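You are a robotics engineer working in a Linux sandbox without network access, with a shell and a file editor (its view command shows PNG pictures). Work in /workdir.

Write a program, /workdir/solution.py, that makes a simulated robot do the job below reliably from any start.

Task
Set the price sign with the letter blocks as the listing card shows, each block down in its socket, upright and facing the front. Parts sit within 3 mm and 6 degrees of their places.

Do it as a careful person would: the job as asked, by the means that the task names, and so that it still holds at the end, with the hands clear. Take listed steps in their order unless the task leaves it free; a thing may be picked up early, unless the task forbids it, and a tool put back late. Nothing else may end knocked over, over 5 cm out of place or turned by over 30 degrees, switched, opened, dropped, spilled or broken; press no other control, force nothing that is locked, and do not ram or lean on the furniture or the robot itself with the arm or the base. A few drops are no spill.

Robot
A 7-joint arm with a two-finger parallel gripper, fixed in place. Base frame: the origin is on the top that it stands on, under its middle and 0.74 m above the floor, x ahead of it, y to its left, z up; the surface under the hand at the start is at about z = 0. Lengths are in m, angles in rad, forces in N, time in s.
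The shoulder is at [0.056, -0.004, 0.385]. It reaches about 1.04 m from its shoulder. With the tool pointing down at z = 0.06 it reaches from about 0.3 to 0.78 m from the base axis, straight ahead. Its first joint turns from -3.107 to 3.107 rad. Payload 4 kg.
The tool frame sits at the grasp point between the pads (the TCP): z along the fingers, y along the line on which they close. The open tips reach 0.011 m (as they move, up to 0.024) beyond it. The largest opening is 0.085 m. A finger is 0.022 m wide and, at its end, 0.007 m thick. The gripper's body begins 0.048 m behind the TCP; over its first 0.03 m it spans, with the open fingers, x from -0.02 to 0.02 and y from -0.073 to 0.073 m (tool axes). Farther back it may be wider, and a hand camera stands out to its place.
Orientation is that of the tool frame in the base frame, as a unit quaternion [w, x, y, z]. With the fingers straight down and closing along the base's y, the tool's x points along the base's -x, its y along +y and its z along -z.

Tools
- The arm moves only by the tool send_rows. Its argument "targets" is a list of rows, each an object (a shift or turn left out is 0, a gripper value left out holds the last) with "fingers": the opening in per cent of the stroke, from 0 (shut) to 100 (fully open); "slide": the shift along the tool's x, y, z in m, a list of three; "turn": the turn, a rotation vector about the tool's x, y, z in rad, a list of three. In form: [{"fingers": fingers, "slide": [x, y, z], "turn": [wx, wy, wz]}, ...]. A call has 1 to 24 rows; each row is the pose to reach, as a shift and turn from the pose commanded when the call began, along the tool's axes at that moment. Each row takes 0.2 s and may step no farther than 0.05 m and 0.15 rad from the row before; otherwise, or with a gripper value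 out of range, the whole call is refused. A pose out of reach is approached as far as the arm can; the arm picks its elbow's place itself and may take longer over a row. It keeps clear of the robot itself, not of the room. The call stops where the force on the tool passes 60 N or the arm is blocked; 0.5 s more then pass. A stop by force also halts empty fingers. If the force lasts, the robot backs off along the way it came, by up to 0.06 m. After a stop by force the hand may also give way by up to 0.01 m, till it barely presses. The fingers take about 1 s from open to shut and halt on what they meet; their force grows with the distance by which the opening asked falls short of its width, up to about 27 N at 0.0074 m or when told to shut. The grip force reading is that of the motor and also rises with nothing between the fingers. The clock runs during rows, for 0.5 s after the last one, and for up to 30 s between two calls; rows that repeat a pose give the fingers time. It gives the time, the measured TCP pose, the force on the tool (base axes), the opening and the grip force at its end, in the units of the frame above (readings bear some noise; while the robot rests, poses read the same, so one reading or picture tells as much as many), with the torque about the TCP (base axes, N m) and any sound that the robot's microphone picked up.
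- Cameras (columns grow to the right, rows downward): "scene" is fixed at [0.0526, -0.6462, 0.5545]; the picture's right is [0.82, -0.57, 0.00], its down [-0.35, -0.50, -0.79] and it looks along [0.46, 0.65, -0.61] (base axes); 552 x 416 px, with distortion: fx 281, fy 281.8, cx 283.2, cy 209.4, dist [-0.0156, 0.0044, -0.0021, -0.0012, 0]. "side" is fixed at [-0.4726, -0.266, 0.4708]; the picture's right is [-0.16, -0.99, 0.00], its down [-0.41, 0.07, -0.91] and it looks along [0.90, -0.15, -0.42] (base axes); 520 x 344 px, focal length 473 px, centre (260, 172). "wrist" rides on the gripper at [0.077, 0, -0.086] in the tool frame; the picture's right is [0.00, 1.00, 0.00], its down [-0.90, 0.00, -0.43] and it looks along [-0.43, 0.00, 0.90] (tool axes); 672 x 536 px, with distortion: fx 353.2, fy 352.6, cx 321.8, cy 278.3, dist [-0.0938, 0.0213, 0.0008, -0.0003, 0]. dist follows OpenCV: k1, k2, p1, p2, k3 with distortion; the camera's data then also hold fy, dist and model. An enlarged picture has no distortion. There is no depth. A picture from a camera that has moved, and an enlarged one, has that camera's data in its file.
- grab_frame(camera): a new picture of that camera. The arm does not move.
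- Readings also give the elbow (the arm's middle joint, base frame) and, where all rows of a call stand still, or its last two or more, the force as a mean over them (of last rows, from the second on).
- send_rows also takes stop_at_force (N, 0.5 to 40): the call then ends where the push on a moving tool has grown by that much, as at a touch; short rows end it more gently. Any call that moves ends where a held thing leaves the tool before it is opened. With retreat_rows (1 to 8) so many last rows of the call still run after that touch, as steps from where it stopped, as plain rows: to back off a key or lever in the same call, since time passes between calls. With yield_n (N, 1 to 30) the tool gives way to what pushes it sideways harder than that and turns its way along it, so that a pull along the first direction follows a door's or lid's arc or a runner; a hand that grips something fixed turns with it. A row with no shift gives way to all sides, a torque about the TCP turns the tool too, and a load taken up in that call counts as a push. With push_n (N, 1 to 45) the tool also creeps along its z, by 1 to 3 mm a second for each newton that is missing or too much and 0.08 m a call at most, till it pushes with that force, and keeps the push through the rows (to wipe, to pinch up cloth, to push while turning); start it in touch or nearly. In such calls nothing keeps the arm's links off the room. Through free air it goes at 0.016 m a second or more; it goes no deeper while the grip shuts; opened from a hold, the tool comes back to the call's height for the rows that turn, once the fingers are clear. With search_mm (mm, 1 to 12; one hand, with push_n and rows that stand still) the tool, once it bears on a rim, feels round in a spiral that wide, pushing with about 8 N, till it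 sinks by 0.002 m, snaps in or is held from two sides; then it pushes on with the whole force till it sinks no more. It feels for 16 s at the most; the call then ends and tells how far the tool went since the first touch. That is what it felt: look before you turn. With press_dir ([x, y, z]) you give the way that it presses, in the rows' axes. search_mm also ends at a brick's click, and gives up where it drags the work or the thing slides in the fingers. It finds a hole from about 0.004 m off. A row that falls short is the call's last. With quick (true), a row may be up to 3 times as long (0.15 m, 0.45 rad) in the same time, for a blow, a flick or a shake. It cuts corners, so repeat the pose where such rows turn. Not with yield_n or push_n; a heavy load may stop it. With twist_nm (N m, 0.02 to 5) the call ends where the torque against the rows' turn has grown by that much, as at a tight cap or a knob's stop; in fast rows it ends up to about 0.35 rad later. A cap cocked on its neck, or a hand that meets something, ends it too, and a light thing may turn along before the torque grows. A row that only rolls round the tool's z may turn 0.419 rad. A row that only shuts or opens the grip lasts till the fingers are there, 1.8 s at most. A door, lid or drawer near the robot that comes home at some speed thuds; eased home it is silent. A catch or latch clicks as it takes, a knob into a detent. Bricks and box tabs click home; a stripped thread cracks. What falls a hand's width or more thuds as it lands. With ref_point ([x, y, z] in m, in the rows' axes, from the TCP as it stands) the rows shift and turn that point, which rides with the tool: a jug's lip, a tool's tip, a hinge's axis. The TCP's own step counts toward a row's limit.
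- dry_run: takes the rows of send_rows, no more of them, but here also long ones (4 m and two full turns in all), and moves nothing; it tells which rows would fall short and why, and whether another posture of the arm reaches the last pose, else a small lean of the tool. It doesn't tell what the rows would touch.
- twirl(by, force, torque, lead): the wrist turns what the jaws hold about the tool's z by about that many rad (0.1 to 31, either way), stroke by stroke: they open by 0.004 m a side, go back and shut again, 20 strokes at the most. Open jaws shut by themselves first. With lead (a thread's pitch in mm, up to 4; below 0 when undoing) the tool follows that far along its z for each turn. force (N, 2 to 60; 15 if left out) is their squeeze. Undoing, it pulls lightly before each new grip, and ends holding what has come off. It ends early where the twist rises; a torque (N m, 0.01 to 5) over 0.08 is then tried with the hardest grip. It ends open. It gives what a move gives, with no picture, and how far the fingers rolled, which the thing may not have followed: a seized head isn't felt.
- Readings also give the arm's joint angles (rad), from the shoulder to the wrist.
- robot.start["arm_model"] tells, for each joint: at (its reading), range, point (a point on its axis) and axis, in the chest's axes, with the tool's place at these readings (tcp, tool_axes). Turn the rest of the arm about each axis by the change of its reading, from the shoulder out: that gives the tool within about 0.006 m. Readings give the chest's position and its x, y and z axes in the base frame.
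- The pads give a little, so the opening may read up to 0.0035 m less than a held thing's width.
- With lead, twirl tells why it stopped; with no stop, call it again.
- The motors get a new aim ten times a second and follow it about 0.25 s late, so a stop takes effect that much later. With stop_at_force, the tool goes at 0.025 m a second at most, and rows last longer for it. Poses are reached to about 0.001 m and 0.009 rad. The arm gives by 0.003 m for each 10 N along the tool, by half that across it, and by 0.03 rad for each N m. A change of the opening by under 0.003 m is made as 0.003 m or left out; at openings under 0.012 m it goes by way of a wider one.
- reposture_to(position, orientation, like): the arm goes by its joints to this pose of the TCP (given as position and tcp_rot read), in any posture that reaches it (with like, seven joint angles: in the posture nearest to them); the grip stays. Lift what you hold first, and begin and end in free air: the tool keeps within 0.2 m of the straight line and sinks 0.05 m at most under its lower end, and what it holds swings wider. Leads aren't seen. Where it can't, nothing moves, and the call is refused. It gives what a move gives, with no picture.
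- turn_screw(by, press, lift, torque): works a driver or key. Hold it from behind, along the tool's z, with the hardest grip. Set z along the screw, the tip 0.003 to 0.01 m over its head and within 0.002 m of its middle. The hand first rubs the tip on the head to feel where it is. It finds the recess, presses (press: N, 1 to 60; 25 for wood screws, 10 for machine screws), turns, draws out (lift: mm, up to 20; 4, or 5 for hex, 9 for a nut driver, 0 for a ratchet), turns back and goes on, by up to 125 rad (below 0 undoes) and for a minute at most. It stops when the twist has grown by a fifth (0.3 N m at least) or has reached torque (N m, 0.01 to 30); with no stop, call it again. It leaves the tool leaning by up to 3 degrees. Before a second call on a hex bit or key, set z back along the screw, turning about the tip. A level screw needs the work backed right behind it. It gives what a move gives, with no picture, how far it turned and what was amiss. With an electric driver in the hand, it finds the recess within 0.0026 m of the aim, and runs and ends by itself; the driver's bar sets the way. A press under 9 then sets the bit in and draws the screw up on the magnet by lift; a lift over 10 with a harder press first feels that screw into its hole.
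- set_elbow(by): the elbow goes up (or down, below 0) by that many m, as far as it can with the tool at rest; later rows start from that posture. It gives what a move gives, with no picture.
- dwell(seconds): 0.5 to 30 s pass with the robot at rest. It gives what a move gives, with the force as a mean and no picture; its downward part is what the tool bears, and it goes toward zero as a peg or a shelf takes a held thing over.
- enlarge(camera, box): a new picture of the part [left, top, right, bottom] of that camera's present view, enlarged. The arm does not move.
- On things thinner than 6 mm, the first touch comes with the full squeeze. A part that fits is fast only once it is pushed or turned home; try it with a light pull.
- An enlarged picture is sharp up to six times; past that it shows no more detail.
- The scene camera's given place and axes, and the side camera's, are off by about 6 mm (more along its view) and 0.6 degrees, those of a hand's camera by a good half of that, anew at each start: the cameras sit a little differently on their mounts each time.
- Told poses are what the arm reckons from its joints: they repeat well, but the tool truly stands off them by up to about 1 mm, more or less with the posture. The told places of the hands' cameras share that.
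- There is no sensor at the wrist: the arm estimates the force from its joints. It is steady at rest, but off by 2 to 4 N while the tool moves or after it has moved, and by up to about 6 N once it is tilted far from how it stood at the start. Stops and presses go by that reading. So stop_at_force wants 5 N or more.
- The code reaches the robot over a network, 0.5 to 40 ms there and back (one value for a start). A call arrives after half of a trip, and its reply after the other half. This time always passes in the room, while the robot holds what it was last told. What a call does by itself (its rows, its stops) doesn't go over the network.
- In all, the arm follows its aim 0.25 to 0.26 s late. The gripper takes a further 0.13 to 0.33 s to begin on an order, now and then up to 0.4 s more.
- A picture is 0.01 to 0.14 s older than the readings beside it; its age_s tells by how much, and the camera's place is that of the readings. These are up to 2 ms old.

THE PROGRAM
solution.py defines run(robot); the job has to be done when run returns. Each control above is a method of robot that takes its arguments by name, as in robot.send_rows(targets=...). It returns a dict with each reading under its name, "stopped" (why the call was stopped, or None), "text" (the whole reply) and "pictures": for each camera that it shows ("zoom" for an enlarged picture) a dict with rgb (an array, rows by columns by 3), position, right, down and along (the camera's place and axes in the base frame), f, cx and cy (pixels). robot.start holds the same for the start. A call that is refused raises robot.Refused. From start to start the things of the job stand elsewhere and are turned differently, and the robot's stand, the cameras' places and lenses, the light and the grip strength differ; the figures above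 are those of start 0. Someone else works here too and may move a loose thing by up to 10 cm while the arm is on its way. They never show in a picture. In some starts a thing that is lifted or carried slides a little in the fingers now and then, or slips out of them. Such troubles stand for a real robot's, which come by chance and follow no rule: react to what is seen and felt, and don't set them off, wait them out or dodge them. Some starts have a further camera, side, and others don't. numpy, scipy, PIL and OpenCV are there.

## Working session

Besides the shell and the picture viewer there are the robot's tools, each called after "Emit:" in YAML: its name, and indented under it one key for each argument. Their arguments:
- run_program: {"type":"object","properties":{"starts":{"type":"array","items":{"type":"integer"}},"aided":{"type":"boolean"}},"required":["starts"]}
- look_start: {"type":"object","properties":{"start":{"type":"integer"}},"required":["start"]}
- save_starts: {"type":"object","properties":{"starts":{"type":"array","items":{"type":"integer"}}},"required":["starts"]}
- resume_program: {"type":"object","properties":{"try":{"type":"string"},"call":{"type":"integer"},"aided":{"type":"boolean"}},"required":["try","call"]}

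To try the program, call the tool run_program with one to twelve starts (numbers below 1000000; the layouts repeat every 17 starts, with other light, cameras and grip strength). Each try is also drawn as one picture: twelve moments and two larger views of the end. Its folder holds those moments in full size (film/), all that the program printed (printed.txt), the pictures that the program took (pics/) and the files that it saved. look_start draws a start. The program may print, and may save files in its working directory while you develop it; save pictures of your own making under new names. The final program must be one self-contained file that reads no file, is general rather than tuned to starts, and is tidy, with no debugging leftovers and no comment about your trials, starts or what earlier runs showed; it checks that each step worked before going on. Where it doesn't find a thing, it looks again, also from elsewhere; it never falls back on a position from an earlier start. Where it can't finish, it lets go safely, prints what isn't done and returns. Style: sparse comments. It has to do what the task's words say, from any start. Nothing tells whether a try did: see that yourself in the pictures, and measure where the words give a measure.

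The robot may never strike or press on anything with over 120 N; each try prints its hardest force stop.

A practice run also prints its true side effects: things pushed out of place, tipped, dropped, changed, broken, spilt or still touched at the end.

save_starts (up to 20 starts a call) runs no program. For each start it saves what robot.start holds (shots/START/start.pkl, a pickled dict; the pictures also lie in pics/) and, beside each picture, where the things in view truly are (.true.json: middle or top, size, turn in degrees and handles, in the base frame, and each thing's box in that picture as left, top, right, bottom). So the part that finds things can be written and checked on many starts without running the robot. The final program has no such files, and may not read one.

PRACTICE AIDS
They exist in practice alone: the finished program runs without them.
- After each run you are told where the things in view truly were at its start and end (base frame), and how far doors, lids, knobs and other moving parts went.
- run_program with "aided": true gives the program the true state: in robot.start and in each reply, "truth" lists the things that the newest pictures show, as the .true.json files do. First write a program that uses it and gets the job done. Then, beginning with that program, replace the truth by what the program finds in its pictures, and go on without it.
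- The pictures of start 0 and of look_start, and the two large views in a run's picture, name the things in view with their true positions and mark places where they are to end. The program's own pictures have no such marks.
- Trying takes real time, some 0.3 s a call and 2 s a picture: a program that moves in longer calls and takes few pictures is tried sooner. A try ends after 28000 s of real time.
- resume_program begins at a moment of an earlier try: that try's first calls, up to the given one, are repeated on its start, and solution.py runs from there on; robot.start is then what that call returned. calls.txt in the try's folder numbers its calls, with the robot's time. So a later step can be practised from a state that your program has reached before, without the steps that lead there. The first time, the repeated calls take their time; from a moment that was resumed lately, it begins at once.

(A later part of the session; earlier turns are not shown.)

```bash
cd /workdir && ls && wc -l src/*.py && cat src/a_geom.py src/b_view.py
```

```text
__pycache__
dev
log.txt
pics
runs
shots
solution.py
src
start0
view
  202 src/a_geom.py
  238 src/b_view.py
  325 src/bb_read.py
  124 src/c_arm.py
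  110 src/d_eyes.py
  123 src/e_plan.py
  198 src/f_watch.py
  283 src/g_job.py
 1603 total
"""Sets the price sign: reads the listing card, finds the letter blocks and seats each in its socket."""
import copy
import functools
import itertools
from collections import Counter, namedtuple

import cv2
import numpy as np
from scipy.spatial.transform import Rotation

EX, EY, UP = np.eye(3)

# Part sizes in m. Blocks and sign have x to the right, y to the back and z up.
BLOCK = np.array([0.012, 0.012, 0.019])
BLOCK_ROUNDING = 0.0012
BOARD_TOP = 0.008
SIGN = np.array([0.105, 0.068])
ROW_Y = {"back": 0.034, "front": -0.034}
ROW_TOP = {"back": 0.044, "front": 0.022}
PITCH = 0.030
RIM = 0.01265
SOCKET_DEPTH = 0.012
SOCKETS = [("back", c) for c in range(6)] + [("front", c) for c in (0, 1, 3, 4, 5)]
CARD = np.array([0.42, 0.305])
CARD_LEAN = np.radians(30)
CELL_PITCH = 0.0642
CELL_UP = {"back": 0.1815, "front": 0.061}

STROKE = 0.085
CAMERA = np.array([0.077, 0.0, -0.086])
FINGERS_DOWN = np.diag([1.0, -1.0, -1.0])


class Stuck(Exception):
    """A step could not be done."""


# ---------------------------------------------------------------- geometry

def norm(v):
    return np.linalg.norm(v, axis=-1)


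def unit(v):
    return v / np.maximum(norm(v), 1e-12)[..., None]


def wrap(angle):
    return (angle + np.pi) % (2 * np.pi) - np.pi


def turn(vector):
    return cv2.Rodrigues(np.asarray(vector, float))[0]


def turn_vector(R):
    return Rotation.from_matrix(R).as_rotvec()


def pose(p=(0, 0, 0), R=None):
    T = np.eye(4)
    T[:3, 3] = p
    if R is not None:
        T[:3, :3] = R
    return T


def inv(T):
    return pose(-T[:3, :3].T @ T[:3, 3], T[:3, :3].T)


def carry(T, points):
    return np.asarray(points) @ T[:3, :3].T + T[:3, 3]


def shifted(T, by):
    return pose(T[:3, 3] + by, T[:3, :3])


def apart(A, B):
    return norm(A[:3, 3] - B[:3, 3]), norm(turn_vector(A[:3, :3].T @ B[:3, :3]))


def upright(T):
    return T[2, 2] > 0.99


def heading(T):
    return np.arctan2(T[1, 0], T[0, 0])


def box(centre, half, R=None):
    """A set of boxes is an array of rows: centre, half sizes, axes."""
    return np.concatenate([centre, half, (np.eye(3) if R is None else R).ravel()])[None]


def span(x, y, z):
    ends = np.array([x, y, z], float)
    return box(ends.mean(1), np.abs(ends[:, 1] - ends[:, 0]) / 2)


def drum(x, y, radius, z, n=4):
    half = [radius, radius * np.tan(np.pi / 2 / n), abs(z[1] - z[0]) / 2]
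    return joined(box([x, y, np.mean(z)], half, turn(UP * np.pi * k / n)) for k in range(n))


def joined(sets):
    return np.concatenate([np.zeros((0, 15)), *sets])


def placed(boxes, T):
    axes = T[:3, :3] @ boxes[:, 6:].reshape(-1, 3, 3)
    return np.hstack([carry(T, boxes[:, :3]), boxes[:, 3:6], axes.reshape(-1, 9)])


def block_box(T):
    return box(T[:3, 3], BLOCK, T[:3, :3])


def underside(T):
    return T[2, 3] - np.abs(T[2, :3]) @ BLOCK


def clearance(a, b, most=0.02):
    """Least gap between two sets of boxes by separating axes; below 0 they overlap."""
    Ra, Rb = a[:, 6:].reshape(-1, 3, 3), b[:, 6:].reshape(-1, 3, 3)
    local = np.einsum("nmi,mik->nmk", a[:, None, :3] - b[None, :, :3], Rb)
    rough = norm(np.maximum(np.abs(local) - b[None, :, 3:6], 0)) - norm(a[:, 3:6])[:, None]
    i, j = np.nonzero(rough < most)
    if not len(i):
        return most
    A, B = Ra[i].transpose(0, 2, 1), Rb[j].transpose(0, 2, 1)
    axes = unit(np.concatenate([A, B, np.cross(A[:, :, None], B[:, None]).reshape(-1, 9, 3)], 1))
    gaps = (np.abs(axes @ (a[i, :3] - b[j, :3])[:, :, None])
            - np.abs(axes @ Ra[i]) @ a[i, 3:6, None] - np.abs(axes @ Rb[j]) @ b[j, 3:6, None])[..., 0]
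    gaps[norm(axes) < 0.5] = -np.inf
    return min(most, gaps.max(1).min())


def hidden(eye, points, boxes, grow=0.0):
    """Which points lie behind or inside one of the boxes."""
    R, half = boxes[:, 6:].reshape(-1, 3, 3), boxes[:, 3:6] + grow
    origin = np.einsum("mi,mik->mk", eye - boxes[:, :3], R)
    way = np.einsum("ni,mik->nmk", points - eye, R) + 1e-12
    t0, t1 = (-half - origin) / way, (half - origin) / way
    enter, leave = np.minimum(t0, t1).max(2), np.maximum(t0, t1).min(2)
    return ((enter < leave) & (enter > 0) & (enter < 1)).any(1)


def tip_reach(opening):
    return np.sqrt(0.0572 ** 2 - (opening / 2 - 0.0055) ** 2) - 0.0326


HAND_BODY = joined([
    span((-0.02, 0.02), (-0.03, 0.03), (-0.048, -0.07)),
    span((-0.02, 0.02), (-0.055, 0.055), (-0.062, -0.103)),
    drum(0, 0, 0.04, (-0.103, -0.33)),
    span((-0.056, -0.03), (-0.014, 0.014), (-0.084, -0.123)),
    span((0.03, 0.079), (-0.049, 0.049), (-0.139, -0.169)),
    span((0.035, 0.07), (-0.006, 0.006), (-0.103, -0.128)),
    box([0.082, 0, -0.1], [0.013, 0.015, 0.013], turn(EY * -0.445))])

STAND = joined([
    span((-0.087, 0.121), (-0.128, 0.216), (0.064, 0.101)),
    drum(0, 0, 0.115, (0, 0.064), 8),
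    drum(0.06, 0, 0.05, (0.1, 0.45)),
    drum(-0.05, 0.17, 0.045, (0.1, 1.0))])


@functools.lru_cache(maxsize=64)
def hand_boxes(opening):
    h, tip = opening / 2, tip_reach(opening)
    low, high = np.array([0, h + 0.023, tip - 0.049]), np.array([0, 0.061, tip - 0.097])
    link = high - low
    finger = joined([
        span((-0.011, 0.011), (h, h + 0.007), (tip - 0.04, tip)),
        span((-0.008, 0.008), (h + 0.007, h + 0.0135), (tip - 0.04, tip - 0.006)),
        span((-0.014, 0.014), (h, h + 0.018), (tip - 0.056, tip - 0.038)),
        box((low + high) / 2, [0.015, 0.007, norm(link) / 2 + 0.007],
            turn(EX * np.arctan2(link[1], -link[2]))),
        span((-0.02, 0.02), (h - 0.012, h + 0.012), (tip - 0.057, -0.07))])
    return joined([HAND_BODY, finger, placed(finger, pose(R=turn(UP * np.pi)))])


NOTHING = joined([])
SIGN_BOXES = joined([span((-SIGN[0], SIGN[0]), (0, SIGN[1]), (0, ROW_TOP["back"])),
                     span((-SIGN[0], SIGN[0]), (-SIGN[1], 0), (0, ROW_TOP["front"]))])


def socket_mouth(socket):
    row, column = socket
    return np.array([(column - 2.5) * PITCH, ROW_Y[row], ROW_TOP[row]])


def seat(sign, socket):
    return sign @ pose(socket_mouth(socket) + UP * (BLOCK[2] - SOCKET_DEPTH))


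def socket_name(socket):
    return f"{socket[0]} row, place {socket[1] + 1}"


# ---------------------------------------------------------------- pictures

class View:
    """A picture with its camera; `mount` is the shared correction of the hand camera's place."""

    def __init__(self, picture, mount=None, hand=None):
        self.picture = picture
        self.told = pose(picture["position"], np.stack([picture[k] for k in ("right", "down", "along")], 1))
        self.mount = np.eye(4) if mount is None else mount
        self.hand = NOTHING if hand is None else hand
        self.size = np.array(picture["rgb"].shape[1::-1])
        self.levels = {0: np.log(picture["rgb"].astype(np.float32) + 12)}

    @property
    def camera(self):
        return self.told @ self.mount

    @property
    def eye(self):
        return self.camera[:3, 3]

    def project(self, points):
        camera, p = self.camera, self.picture
        local = (np.asarray(points) - camera[:3, 3]) @ camera[:3, :3]
        depth = np.maximum(local[..., 2], 1e-4)
        x, y = np.clip(local[..., 0] / depth, -9, 9), np.clip(local[..., 1] / depth, -9, 9)
        if p.get("dist") is not None:
            k1, k2, p1, p2, k3 = p["dist"]
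            r2 = np.minimum(x * x + y * y, 3)
            k = 1 + r2 * (k1 + r2 * (k2 + r2 * k3))
            x, y = (x * k + 2 * p1 * x * y + p2 * (r2 + 2 * x * x),
                    y * k + p1 * (r2 + 2 * y * y) + 2 * p2 * x * y)
        return np.stack([p["cx"] + p["f"] * x, p["cy"] + p.get("fy", p["f"]) * y], -1)

    def pixel(self, point):
        """The size of a pixel at that point."""
        camera = self.camera
        return max((point - camera[:3, 3]) @ camera[:3, 2], 0.02) / self.picture["f"]

    def within(self, points, margin=3):
        at = self.project(points)
        return ((at >= margin) & (at < self.size - 1 - margin)).all(-1)

    def sees(self, points, blockers):
        eye = self.eye
        return (self.within(points) & ~hidden(eye, points, self.hand, 0.0008)
                & ~hidden(eye, points, blockers, -0.0004))

    def sample(self, points, blur=0.0):
        """Log colours at a 2-D grid of points, blurred by about that many pixels."""
        level = round(blur * 2) / 2 if blur < 2 else round(blur)
        if level not in self.levels:
            self.levels[level] = cv2.GaussianBlur(self.levels[0], (0, 0), level)
        at = self.project(points).astype(np.float32)
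        return cv2.remap(self.levels[level], at[..., 0], at[..., 1], cv2.INTER_LINEAR,
                         borderMode=cv2.BORDER_REPLICATE)


def grid(T, half_x, half_y, step):
    """Points on the x-y plane of T, laid out like a picture seen from its +z."""
    nx, ny = int(round(half_x / step)), int(round(half_y / step))
    x, y = np.meshgrid(np.arange(-nx, nx + 1) * step, np.arange(ny, -ny - 1, -1) * step)
    return T[:3, 3] + x[..., None] * T[:3, 0] + y[..., None] * T[:3, 1]


def white_of(view):
    """The colour cast, from the bright half of the picture that is near to grey."""
    colours = view.levels[0][::4, ::4].reshape(-1, 3)
    light = colours.mean(1)
    tint = colours - light[:, None]
    plain = (np.ptp(tint, axis=1) < 0.35) & (light > np.median(light) - 0.1)
    return np.median(tint[plain], 0) if plain.mean() > 0.03 else np.zeros(3)


def is_wood(colours, white):
    r, g, b = np.moveaxis(colours - white, -1, 0)
    return (r - b > 0.45) & (r - g > 0.16) & (g - b > 0.16)


def is_green(colours, white):
    r, g, b = np.moveaxis(colours - white, -1, 0)
    return (g - r > 0.15) & (g - b > 0.0)


def patches(view, test, centre, half, step):
    """Areas of a colour on a level plane, largest first: area, pose and half sizes of the bounding rectangle."""
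    points = grid(pose(centre), half, half, step)
    mask = test(view.sample(points, 0.5), white_of(view)) & view.within(points, 0)
    mask = cv2.morphologyEx(mask.astype(np.uint8), cv2.MORPH_OPEN, np.ones((3, 3)))
    size = int(0.012 / step) | 1
    mask = cv2.morphologyEx(mask, cv2.MORPH_CLOSE, np.ones((size, size)))
    found = []
    for outline in cv2.findContours(mask, cv2.RETR_EXTERNAL, cv2.CHAIN_APPROX_SIMPLE)[0]:
        x, y = outline[:, 0].T
        (cx, cy), (w, h), angle = cv2.minAreaRect((points[y, x, :2] * 1000).astype(np.float32))
        if w < h:
            w, h, angle = h, w, angle + 90
        found.append((cv2.contourArea(outline) * step ** 2,
                      pose([cx / 1000, cy / 1000, 0], turn(UP * np.radians(angle))), np.array([w, h]) / 2000))
    return sorted(found, key=lambda f: -f[0])


# ---------------------------------------------------------------- fitting models to edges

def along(starts, ends, count):
    t = np.linspace(0.14, 0.86, count)[None, :, None]
    points = starts[:, None] * (1 - t) + ends[:, None] * t
    return points.reshape(-1, 3), np.repeat(unit(ends - starts), count, 0)


def outline(centre, half_x, half_y):
    corners = centre + np.array([[-1, -1, 0], [1, -1, 0], [1, 1, 0], [-1, 1, 0]]) * [half_x, half_y, 0]
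    return corners, np.roll(corners, -1, 0)


def block_edges(T, eye):
    local = carry(inv(T), eye)
    facing = (np.abs(local) - BLOCK) / norm(local) > 0.045
    starts, ends = [], []
    for k in range(3):
        i, j = (k + 1) % 3, (k + 2) % 3
        for si, sj in itertools.product((-1, 1), repeat=2):
            shown = int(facing[i] and si * local[i] > 0) + int(facing[j] and sj * local[j] > 0)
            if not shown:
                continue
            out, axis = np.zeros(3), np.eye(3)[k]
            out[[i, j]] = si, sj
            middle = out * (BLOCK - BLOCK_ROUNDING)
            normal = unit(out if shown == 2 else np.cross(middle - local, axis))
            middle = middle + normal * np.sign(normal @ out) * BLOCK_ROUNDING
            starts.append(middle - axis * BLOCK[k])
            ends.append(middle + axis * BLOCK[k])
    points, ways = along(np.reshape(starts, (-1, 3)), np.reshape(ends, (-1, 3)), 7)
    return carry(T, points), ways @ T[:3, :3].T, np.zeros(len(points))


def sign_edges(filled=()):
    """The edge model of the sign and the blocks in it: points, directions, and 1 where the left side is darker."""
    parts = [(*along(*outline(socket_mouth(s), RIM, RIM), 5), np.ones(20)) for s in SOCKETS if s not in filled]
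    for row, sides in (("back", [1, 2, 3]), ("front", [0, 1, 3])):
        starts, ends = outline(np.array([0, ROW_Y[row], ROW_TOP[row]]), SIGN[0] - 0.0002, SIGN[1] / 2 - 0.0002)
        for k in sides:
            count = 14 if k % 2 else 44
            parts.append((*along(starts[[k]], ends[[k]], count), np.zeros(count)))
    seats = [seat(np.eye(4), s) for s in filled]
    solid = joined([SIGN_BOXES, *map(block_box, seats)])

    def edges(T, eye):
        eye = carry(inv(T), eye)
        points, ways, dark = map(np.concatenate, zip(*parts, *(block_edges(S, eye) for S in seats)))
        shown = ~hidden(eye, points, solid, -0.0008)
        return carry(T, points[shown]), ways[shown] @ T[:3, :3].T, dark[shown]
    return edges


def match_edges(view, model, T, reach, blockers):
    """For each visible model point: the point, its normal, the offset of the picture's edge and its contrast."""
    points, ways, dark = model(T, view.eye)
    shown = view.sees(points, blockers)
    points, ways, dark = points[shown], ways[shown], dark[shown]
    normals = unit(np.cross(ways, points - view.eye))
    if not len(points):
        return points, normals, np.zeros(0), np.zeros(0)
    pixel = view.pixel(points.mean(0))
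    step = max(reach / 14, pixel / 2)
    count = max(int(round(reach / step)), 3) + 2
    steps = np.arange(-count, count + 1) * step
    lines = points[:, None] + normals[:, None] * steps[:, None]
    profile = sum(view.sample(lines + ways[:, None] * t, max(0.8 * step / pixel, 0.5))
                  for t in (-0.0012, -0.0004, 0.0004, 0.0012)) / 4
    jump = profile[:, 3:] + profile[:, 2:-1] - profile[:, 1:-2] - profile[:, :-3]
    contrast = np.where(dark[:, None] > 0, -jump.mean(2), np.sqrt((jump ** 2).mean(2))) / 2
    at = (steps[1:-2] + steps[2:-1]) / 2
    left, mid, right = contrast[:, :-2], contrast[:, 1:-1], contrast[:, 2:]
    peaks = np.where((mid >= left) & (mid > right), np.maximum(mid, 0), 0)
    best = (np.sqrt(np.minimum(peaks, 0.4)) * np.exp(-(at[1:-1] / (reach + pixel)) ** 2)).argmax(1)
    left, mid, right, peak = (v[np.arange(len(best)), best] for v in (left, mid, right, peaks))
    fine = np.clip(0.5 * (left - right) / np.minimum(left - 2 * mid + right, -1e-6), -0.5, 0.5)
    return points, normals, at[1:-1][best] + fine * step, peak


def robust_solve(J, offsets, contrast, scale, prior, expected):
    weight = np.clip(contrast / 0.06, 0, 1) ** 2 / scale ** 2 / 4
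    step = np.zeros(J.shape[1])
    for width in (4, 2, 1, 1):
        w = weight / (1 + ((offsets - J @ step) / (width * scale)) ** 2) ** 2
        step = np.linalg.solve(J.T @ (J * w[:, None]) + np.diag(prior ** -2.0),
                               J.T @ (w * offsets) + expected * prior ** -2.0)
    return step


def nudged(T, step):
    return pose(T[:3, 3] + step[:3], turn(step[3:]) @ T[:3, :3])


LEVEL = np.array([0.02, 0.02, 1e-6, 1e-6, 1e-6, 0.5])
LEVEL_ANY_HEIGHT = np.array([0.02, 0.02, 0.01, 1e-6, 1e-6, 0.5])
FREE = np.array([0.02, 0.02, 0.02, 0.5, 0.5, 0.5])


def fit(views, model, T, reaches, blockers, freedom=LEVEL, axes=np.eye(3)):
    """Moves a model onto the pictures' edges. `freedom` is how far it may shift along and turn about `axes`.

    Gives the pose, the share of its visible edges that were found, and their number."""
    moved = np.zeros(6)
    for reach in reaches:
        points, normals, offsets, contrast = (
            np.concatenate(v) for v in zip(*(match_edges(view, model, T, reach, blockers) for view in views)))
        if len(points) < 10:
            return T, 0.0, len(points)
        J = np.hstack([normals @ axes, np.cross(points - T[:3, 3], normals) @ axes])
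        step = robust_solve(J, offsets, contrast, max(reach / 4, 0.0002), freedom, -moved)
        moved += step
        T = nudged(T, np.concatenate([axes @ step[:3], axes @ step[3:]]))
    tolerance = max(0.0007, 1.2 * max(view.pixel(T[:3, 3]) for view in views))
    return T, np.mean((np.abs(offsets - J @ step) < tolerance) & (contrast > 0.02)), len(points)


def calibrate(views, model, sign, mount):
    """Solves for the sign's pose and, in place, for the hand camera's mount."""
    prior = np.concatenate([LEVEL, [0.01] * 3, [0.01] * 3])
    for reach in (0.008, 0.005, 0.003, 0.0015, 0.001, 0.001):
        rows, offsets, contrast = [], [], []
        for view in views:
            points, normals, offset, strength = match_edges(view, model, sign, reach, NOTHING)
            axes = view.camera[:3, :3]
            rows.append(np.hstack([normals, np.cross(points - sign[:3, 3], normals),
                                   -normals @ axes, -np.cross(points - view.eye, normals) @ axes]))
            offsets.append(offset)
            contrast.append(strength)
        expected = np.concatenate([np.zeros(6), -mount[:3, 3], -turn_vector(mount[:3, :3])])
        step = robust_solve(np.concatenate(rows), np.concatenate(offsets), np.concatenate(contrast),
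                            max(reach / 3, 0.0005), prior, expected)
        sign = nudged(sign, step[:6])
        mount[:] = mount @ pose(step[6:9], turn(step[9:]))
    return sign
```

```bash
cd /workdir && cat src/bb_read.py
```

```text
# ---------------------------------------------------------------- reading

def ink(view, points, stroke):
    """How much darker than the paper around it each point is, in log units; `stroke` is in grid steps."""
    light = view.sample(points, 0.5).mean(2)
    size = int(stroke) | 1
    paper = cv2.morphologyEx(cv2.GaussianBlur(light, (0, 0), 1), cv2.MORPH_CLOSE, np.ones((size, size)))
    return np.maximum(paper - light, 0)


def signature(marks):
    """A glyph's shape freed of its place and size, and its aspect; None for a blank face."""
    strength = np.percentile(marks, 96)
    if strength < 0.3:
        return None
    count, labels, stats, _ = cv2.connectedComponentsWithStats((marks > strength / 2).astype(np.uint8))
    middle = labels[marks.shape[0] // 5:-marks.shape[0] // 5, marks.shape[1] // 5:-marks.shape[1] // 5]
    inner = np.bincount(middle.ravel(), minlength=count)
    keep = (inner > 0.25 * stats[:, 4]) & (stats[:, 4] > 0.005 * marks.size) & (np.arange(count) > 0)
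    if stats[keep, 4].sum() < 0.035 * marks.size:
        return None
    shape = np.clip(2 * marks / strength - 0.5, 0, 1) * cv2.dilate(keep[labels].astype(np.uint8), np.ones((3, 3)))
    m = cv2.moments(shape.astype(np.float32))
    spread = np.sqrt(np.array([m["mu20"], m["mu02"]]) / m["m00"]) + 1e-3
    x, y = np.meshgrid(*(m[k] / m["m00"] + np.linspace(-2.7, 2.7, 64) * s for k, s in zip(("m10", "m01"), spread)))
    shape = cv2.remap(shape.astype(np.float32), x.astype(np.float32), y.astype(np.float32), cv2.INTER_LINEAR)
    shape = cv2.GaussianBlur(shape, (0, 0), 1.5)[::2, ::2].ravel()
    return unit(shape - shape.mean()), np.log(spread[0] / spread[1])


def likeness(a, b):
    return float(a[0] @ b[0] - 0.5 * max(abs(a[1] - b[1]) - 0.08, 0))


def cell(socket):
    """A cell of the card, in the frame of the middle of the card's foot."""
    face = pose(R=turn(EX * (np.pi / 2 - CARD_LEAN)))
    return face @ pose([(socket[1] - 2.5) * CELL_PITCH, CELL_UP[socket[0]], 0])


def flat_pose(model, seen):
    """The level pose that takes the model's points nearest to the seen ones."""
    a, b = (p[:, 0] + 1j * p[:, 1] for p in (model, seen))
    R = turn(UP * np.angle(np.sum((b - b.mean()) * np.conj(a - a.mean()))))
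    return pose((seen.mean(0) - R @ model.mean(0)) * [1, 1, 0], R)


def find_card(view, guess):
    """The card's pose, from large glyphs that stand as the sign's sockets do."""
    points = grid(guess @ cell(("front", 2.5)) @ pose([0, 0.06, 0]), 0.55, 0.3, 0.0015)
    mask = (ink(view, points, 17) > 0.4) & view.within(points)
    mask = cv2.morphologyEx(mask.astype(np.uint8), cv2.MORPH_OPEN, np.ones((3, 3)))
    rays = np.array([points[y + h // 2, x + w // 2] - view.eye
                     for x, y, w, h, _ in cv2.connectedComponentsWithStats(mask)[2][1:]
                     if 17 < h < 60 and 6 < w < 50]).reshape(-1, 3)
    rays = rays[rays[:, 2] < -0.02]
    cells = np.array([cell(s)[:3, 3] for s in SOCKETS])
    seen = view.eye + rays[None] * ((cells[:, 2:] - view.eye[2]) / rays[:, 2])[..., None]
    best, least = None, 0.008
    for i, j in itertools.permutations(range(len(rays)), 2):
        if abs(norm(seen[0, i] - seen[5, j]) - 5 * CELL_PITCH) < 0.03:
            card = flat_pose(cells[[0, 5]], seen[[0, 5], [i, j]])
            nearest = seen[np.arange(len(cells)), norm(seen - carry(card, cells)[:, None]).argmin(1)]
            card = flat_pose(cells, nearest)
            error = norm(nearest - carry(card, cells))
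            if error.mean() < least and error.max() < 0.018:
                best, least = card, error.mean()
    return best


def read_card(view, card):
    glyphs = {s: signature(ink(view, grid(card @ cell(s), 0.03, 0.038, 0.0006), 36)) for s in SOCKETS}
    return glyphs if all(glyphs.values()) else None


def card_boxes(card):
    """The card with its prop, and the wall that it stands before."""
    face = placed(span((-CARD[0] / 2, CARD[0] / 2), (0, CARD[1]), (-0.07, 0.005)),
                  pose(R=turn(EX * (np.pi / 2 - CARD_LEAN))))
    return placed(joined([face, span((-0.22, 0.22), (0.1, 0.2), (0, 0.15)),
                          span((-0.7, 0.7), (0.19, 0.6), (0, 2))]), card)


# A block's faces as seen from outside: pose and half height. Its top and its front bear the glyph.
FACES = [(pose(UP * BLOCK[2]), BLOCK[0]), (pose(-UP * BLOCK[2], turn(EX * np.pi)), BLOCK[0])] + [
    (pose(R=turn(UP * k * np.pi / 2)) @ pose(-EY * BLOCK[1], turn(EX * np.pi / 2)), BLOCK[2]) for k in range(4)]
MARKED = (0, 2)
SAME_SHAPE = [pose(R=turn(EX * flip) @ turn(UP * k * np.pi / 2)) for flip in (0, np.pi) for k in range(4)]


def read_face(T, half_height, sights):
    """(seen, glyph) of one face, from the view that shows it best."""
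    coarse = grid(T, 0.009, half_height - 0.005, 0.0045).reshape(-1, 3) + T[:3, 2] * 0.0005
    best, most = None, 15
    for view, blockers, drift in sights:
        at = drift @ T
        slant = unit(view.eye - at[:3, 3]) @ at[:3, 2]
        pixels = slant * 0.024 / view.pixel(at[:3, 3])
        if slant > 0.25 and pixels > most and view.sees(carry(drift, coarse), blockers).all():
            best, most = (view, at), pixels
    if best is None:
        return False, None
    return True, signature(ink(best[0], grid(best[1], 0.0105, half_height - 0.0015, 0.0003), 27))


class Block:
    """A block's pose and how well its glyph matches each wanted one. Once `sure`, the pose has the glyph's axes."""

    def __init__(self, T, socket=None):
        self.T = T
        self.socket = socket
        self.sights = []
        self.scores = {}
        self.sure = False
        self.examined = False
        self.shunned = []

    def shows(self, key):
        return self.scores.get(key, 0) > 0.92

    def read(self, view, blockers, glyphs):
        """Adds a view, and tries each way round that the block may lie."""
        self.sights = self.sights[-3:] + [(view, blockers, self.T)]
        sights = [(v, b, then @ inv(self.T)) for v, b, then in self.sights]
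        options = []
        for S in SAME_SHAPE:
            faces = [read_face(self.T @ S @ F, half, sights) for F, half in FACES]
            if any(seen and (glyph is not None) != (k in MARKED) for k, (seen, glyph) in enumerate(faces)):
                continue
            shown = [(faces[k][1], weight) for k, weight in zip(MARKED, (2, 1)) if faces[k][0]]
            if shown:
                options.append((S, {key: np.average([likeness(glyph, g) for g, _ in shown], weights=[w for _, w in shown])
                                    for key, glyph in glyphs.items()}))
        if not options:
            return
        S, self.scores = max(options, key=lambda o: max(o[1].values()))
        key = max(self.scores, key=self.scores.get)
        rival = max((scores[key] for other, scores in options if other is not S), default=0)
        self.sure = self.shows(key) and self.scores[key] - rival > 0.25
        self.T = self.T @ S
        self.sights = [(v, b, then @ S) for v, b, then in self.sights]


def inked(view, point):
    """The view with only the dark strokes left in it."""
    size = int(0.006 / view.pixel(point)) | 1
    light = cv2.GaussianBlur(view.levels[0].mean(2), (0, 0), 0.0002 / view.pixel(point))
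    strokes = copy.copy(view)
    strokes.levels = {0: cv2.morphologyEx(light, cv2.MORPH_BLACKHAT, np.ones((size, size)))}
    return strokes


def take_print(view, T):
    """The glyphs that a block turns to the camera, as points in its frame and their ink; None if there is none."""
    eye = carry(inv(T), view.eye)
    faces = [grid(F, 0.0102, half - 0.002, 0.0004) for F, half in (FACES[k] for k in MARKED)
             if unit(eye - F[:3, 3]) @ F[:3, 2] > 0.2]
    if not faces:
        return None
    points = np.concatenate(faces)
    return points, inked(view, T[:3, 3]).sample(carry(T, points))


def follow_print(view, T, axes, points, marks):
    """The pose of a gripped block that brings its glyphs onto the picture's, and how well they then match."""
    strokes = inked(view, T[:3, 3])
    freedom = np.array([0.002, 0.001, 0.004, 0.002, 0.03, 0.01])

    def moved(step):
        return nudged(T, np.concatenate([axes @ step[:3], axes @ step[3:]]))

    def plain(image, blur):
        image = cv2.GaussianBlur(np.minimum(image, np.percentile(image, 90)), (0, 0), blur).ravel()
        return unit(image - image.mean())

    def seen(step, blur):
        return plain(strokes.sample(carry(moved(step), points)), blur)

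    wanted = plain(marks, 2.5)
    step = max((np.array([0, 0, z, 0, pitch, 0]) for z in np.arange(-12, 17) * 0.001 for pitch in (0, -0.25, 0.25)),
               key=lambda s: seen(s, 2.5) @ wanted - 0.15 * abs(s[4]))
    for blur in (2.5, 2.5, 2.5, 1.2, 1.2, 1.2, 1.2):
        wanted, now = plain(marks, blur), seen(step, blur)
        J = np.stack([(seen(step + d, blur) - seen(step - d, blur)) / 0.06 for d in np.diag(freedom) * 0.03], 1)
        noise = max(0.1 * norm(wanted - now), 0.01)
        step = step + freedom * np.linalg.solve(J.T @ J + noise ** 2 * np.eye(6),
                                                J.T @ (wanted - now) - noise ** 2 * step / freedom)
    return moved(step), seen(step, blur) @ wanted


# ---------------------------------------------------------------- finding things

def wooden_places(view, centre):
    return [T for area, T, half in patches(view, is_wood, np.array([*centre[:2], 0.03]), 0.6, 0.003)
            if 0.012 < area < 0.05 and half[0] < 0.15]


def spot_sign(view, centre, model):
    best, most = None, 0.6
    for place, flip, x, y in itertools.product(wooden_places(view, centre), (0, np.pi), *[(0, -0.008, 0.008)] * 2):
        T = place @ pose([x, y, 0], turn(UP * flip))
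        T, share, count = fit([view], model, T, (0.008, 0.005, 0.003, 0.002, 0.002), NOTHING, LEVEL_ANY_HEIGHT)
        if share > most and count > 80:
            best, most = shifted(T, -UP * T[2, 3]), share
    return best


def roughness(view, spot, half):
    """The strongest edges on the table round a spot; infinite if it is out of sight."""
    points = grid(pose(spot), half, half, 0.002)
    if not view.sees(points[::5, ::5].reshape(-1, 3), NOTHING).all():
        return np.inf
    colours = view.sample(points, 0.002 / view.pixel(spot))
    return np.percentile(np.abs(colours - cv2.GaussianBlur(colours, (0, 0), 2)).max(2), 99)


LYING = turn(EY * np.pi / 2)


def top_faces(view, centre, half, height, lying, most):
    """Places and turns at which a level plane shows the outline of a block's upper face."""
    step = 0.001
    points = grid(pose([*centre[:2], height]), half, half, step)
    colours = view.sample(points, 0.5 * step / view.pixel(centre))
    tint = colours - white_of(view)
    coarse = points[::4, ::4]
    free = view.sees(coarse.reshape(-1, 3), NOTHING).reshape(coarse.shape[:2]).astype(np.uint8)
    pale = (np.ptp(tint, axis=2) < 0.2) & (colours.mean(2) > np.log(45))
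    pale &= cv2.resize(free, pale.shape, interpolation=cv2.INTER_NEAREST) > 0
    plausible = cv2.blur(pale.astype(np.float32), (17, 17)) > 0.45
    gx, gy = (cv2.Scharr(colours, cv2.CV_32F, *d) / 16 for d in ((1, 0), (0, 1)))
    xx, xy, yy = (gx * gx).mean(2), (gx * gy).mean(2), (gy * gy).mean(2)
    best, best_angle = np.zeros(pale.shape, np.float32), np.zeros(pale.shape)
    size, middle = pale.shape, (pale.shape[0] // 2,) * 2
    sides = (19, 12) if lying else (12, 12)
    for angle in np.radians(np.arange(0, 180 if lying else 90, 7.5)):
        c, s = np.cos(angle), -np.sin(angle)
        across = [np.sqrt(np.maximum(xx * a * a + 2 * xy * a * b + yy * b * b, 0)) for a, b in ((c, s), (-s, c))]
        M = cv2.getRotationMatrix2D(middle, -np.degrees(angle), 1)
        score = 1
        for k in range(2):
            edge = np.maximum(across[k] - 1.5 * across[1 - k] - 0.006, 0)
            edge = cv2.warpAffine((edge / (edge + 0.04)).astype(np.float32), M, size)
            length = 2 * sides[1 - k] - 3
            edge = cv2.dilate(cv2.blur(edge, (1, length) if k == 0 else (length, 1)), np.ones((1, 2) if k == 0 else (2, 1)))
            for way in (-1, 1):
                score = score * (np.roll(edge, way * sides[k], 1 - k) + 0.06)
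        score = cv2.warpAffine(score ** 0.25, M, size, flags=cv2.INTER_LINEAR | cv2.WARP_INVERSE_MAP)
        best_angle[score > best] = angle
        best = np.maximum(best, score)
    best *= plausible
    rows, columns = np.nonzero((best == cv2.dilate(best, np.ones((9, 9)))) & (best > 0.3))
    order = np.argsort(-best[rows, columns])[:most]
    return [(points[r, c], best_angle[r, c], best[r, c]) for r, c in zip(rows[order], columns[order])]


def support(view, point, sign):
    """The heights of what a block at that place may stand on."""
    if sign is not None:
        local = carry(inv(sign), point)
        if (np.abs(local[:2]) < SIGN).all():
            return [ROW_TOP["back" if local[1] > 0 else "front"]]
    around = grid(pose([*point[:2], BOARD_TOP]), 0.028, 0.028, 0.004)
    green = is_green(view.sample(around, 1), white_of(view))[view.within(around)]
    share = green.mean() if len(green) else 0
    return [BOARD_TOP] * int(share > 0.08) + [0.0] * int(share < 0.4)


def looks_pale(view, T, blockers):
    """Whether each face in sight has a block's colour."""
    white = white_of(view)
    for F, half in FACES:
        face = T @ F
        points = grid(face, 0.0095, half - 0.0025, 0.0019)
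        shown = view.sees(points.reshape(-1, 3) + face[:3, 2] * 0.0005, blockers)
        if unit(view.eye - face[:3, 3]) @ face[:3, 2] > 0.12 and shown.mean() > 0.25:
            colours = view.sample(points, 1).reshape(-1, 3)[shown]
            r, g, b = (colours[colours.mean(1) >= np.percentile(colours.mean(1), 35)] - white).T
            if np.mean((g - r < 0.12) & (r - b < 0.45) & (g > np.log(42))) < 0.7:
                return False
    return True


CLEARLY, HARDLY = 0.68, 0.42


def fit_block(view, T, blockers, reaches=(0.002, 0.001), freedom=LEVEL):
    """A block's pose fitted to the view, and the share of its edges that show; None if too few are in sight."""
    T = fit([view], block_edges, T, reaches, blockers, freedom)[0]
    _, _, offsets, contrast = match_edges(view, block_edges, T, 0.0015, blockers)
    if len(offsets) < 20:
        return T, None
    return T, np.mean((np.abs(offsets) < max(0.0008, 1.2 * view.pixel(T[:3, 3]))) & (contrast > 0.035))


def block_at(view, T, blockers, **options):
    """The fitted pose and its share of edges if the view clearly shows a block there, else None."""
    T, share = fit_block(view, T, blockers, **options)
    return (T, share) if share and share > CLEARLY and looks_pale(view, T, blockers) else None


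def spot_blocks(view, centre, half, sign, known):
    """Poses of the blocks that the view shows besides the known things."""
    found = []
    for lying, tops in ((False, (0.043, 0.056, 0.075)), (True, (0.027, 0.046, 0.068))):
        size = BLOCK[0] if lying else BLOCK[2]
        for height in tops:
            for top, angle, _ in top_faces(view, centre, half, height, lying, 24):
                if hidden(view.eye, top[None] - UP * 0.002, known)[0]:
                    continue
                for ground in (0.0, BOARD_TOP, *ROW_TOP.values()):
                    at = view.eye + (top - view.eye) * (ground + 2 * size - view.eye[2]) / (top[2] - view.eye[2])
                    if abs(at[2] - height) < 0.012 and ground in support(view, at, sign):
                        T = pose(at - UP * size, turn(UP * angle) @ (LYING if lying else np.eye(3)))
                        found.append(fit_block(view, T, known))
    chosen = []
    for T, _ in sorted((f for f in found if f[1] and f[1] > HARDLY), key=lambda f: -f[1]):
        taken = joined([known, *map(block_box, chosen)])
        if clearance(block_box(T), taken) > -0.002 and not hidden(view.eye, T[None, :3, 3], taken)[0]:
            block = block_at(view, T, taken, reaches=(0.001, 0.001))
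            if block:
                chosen.append(block[0])
    return chosen
```

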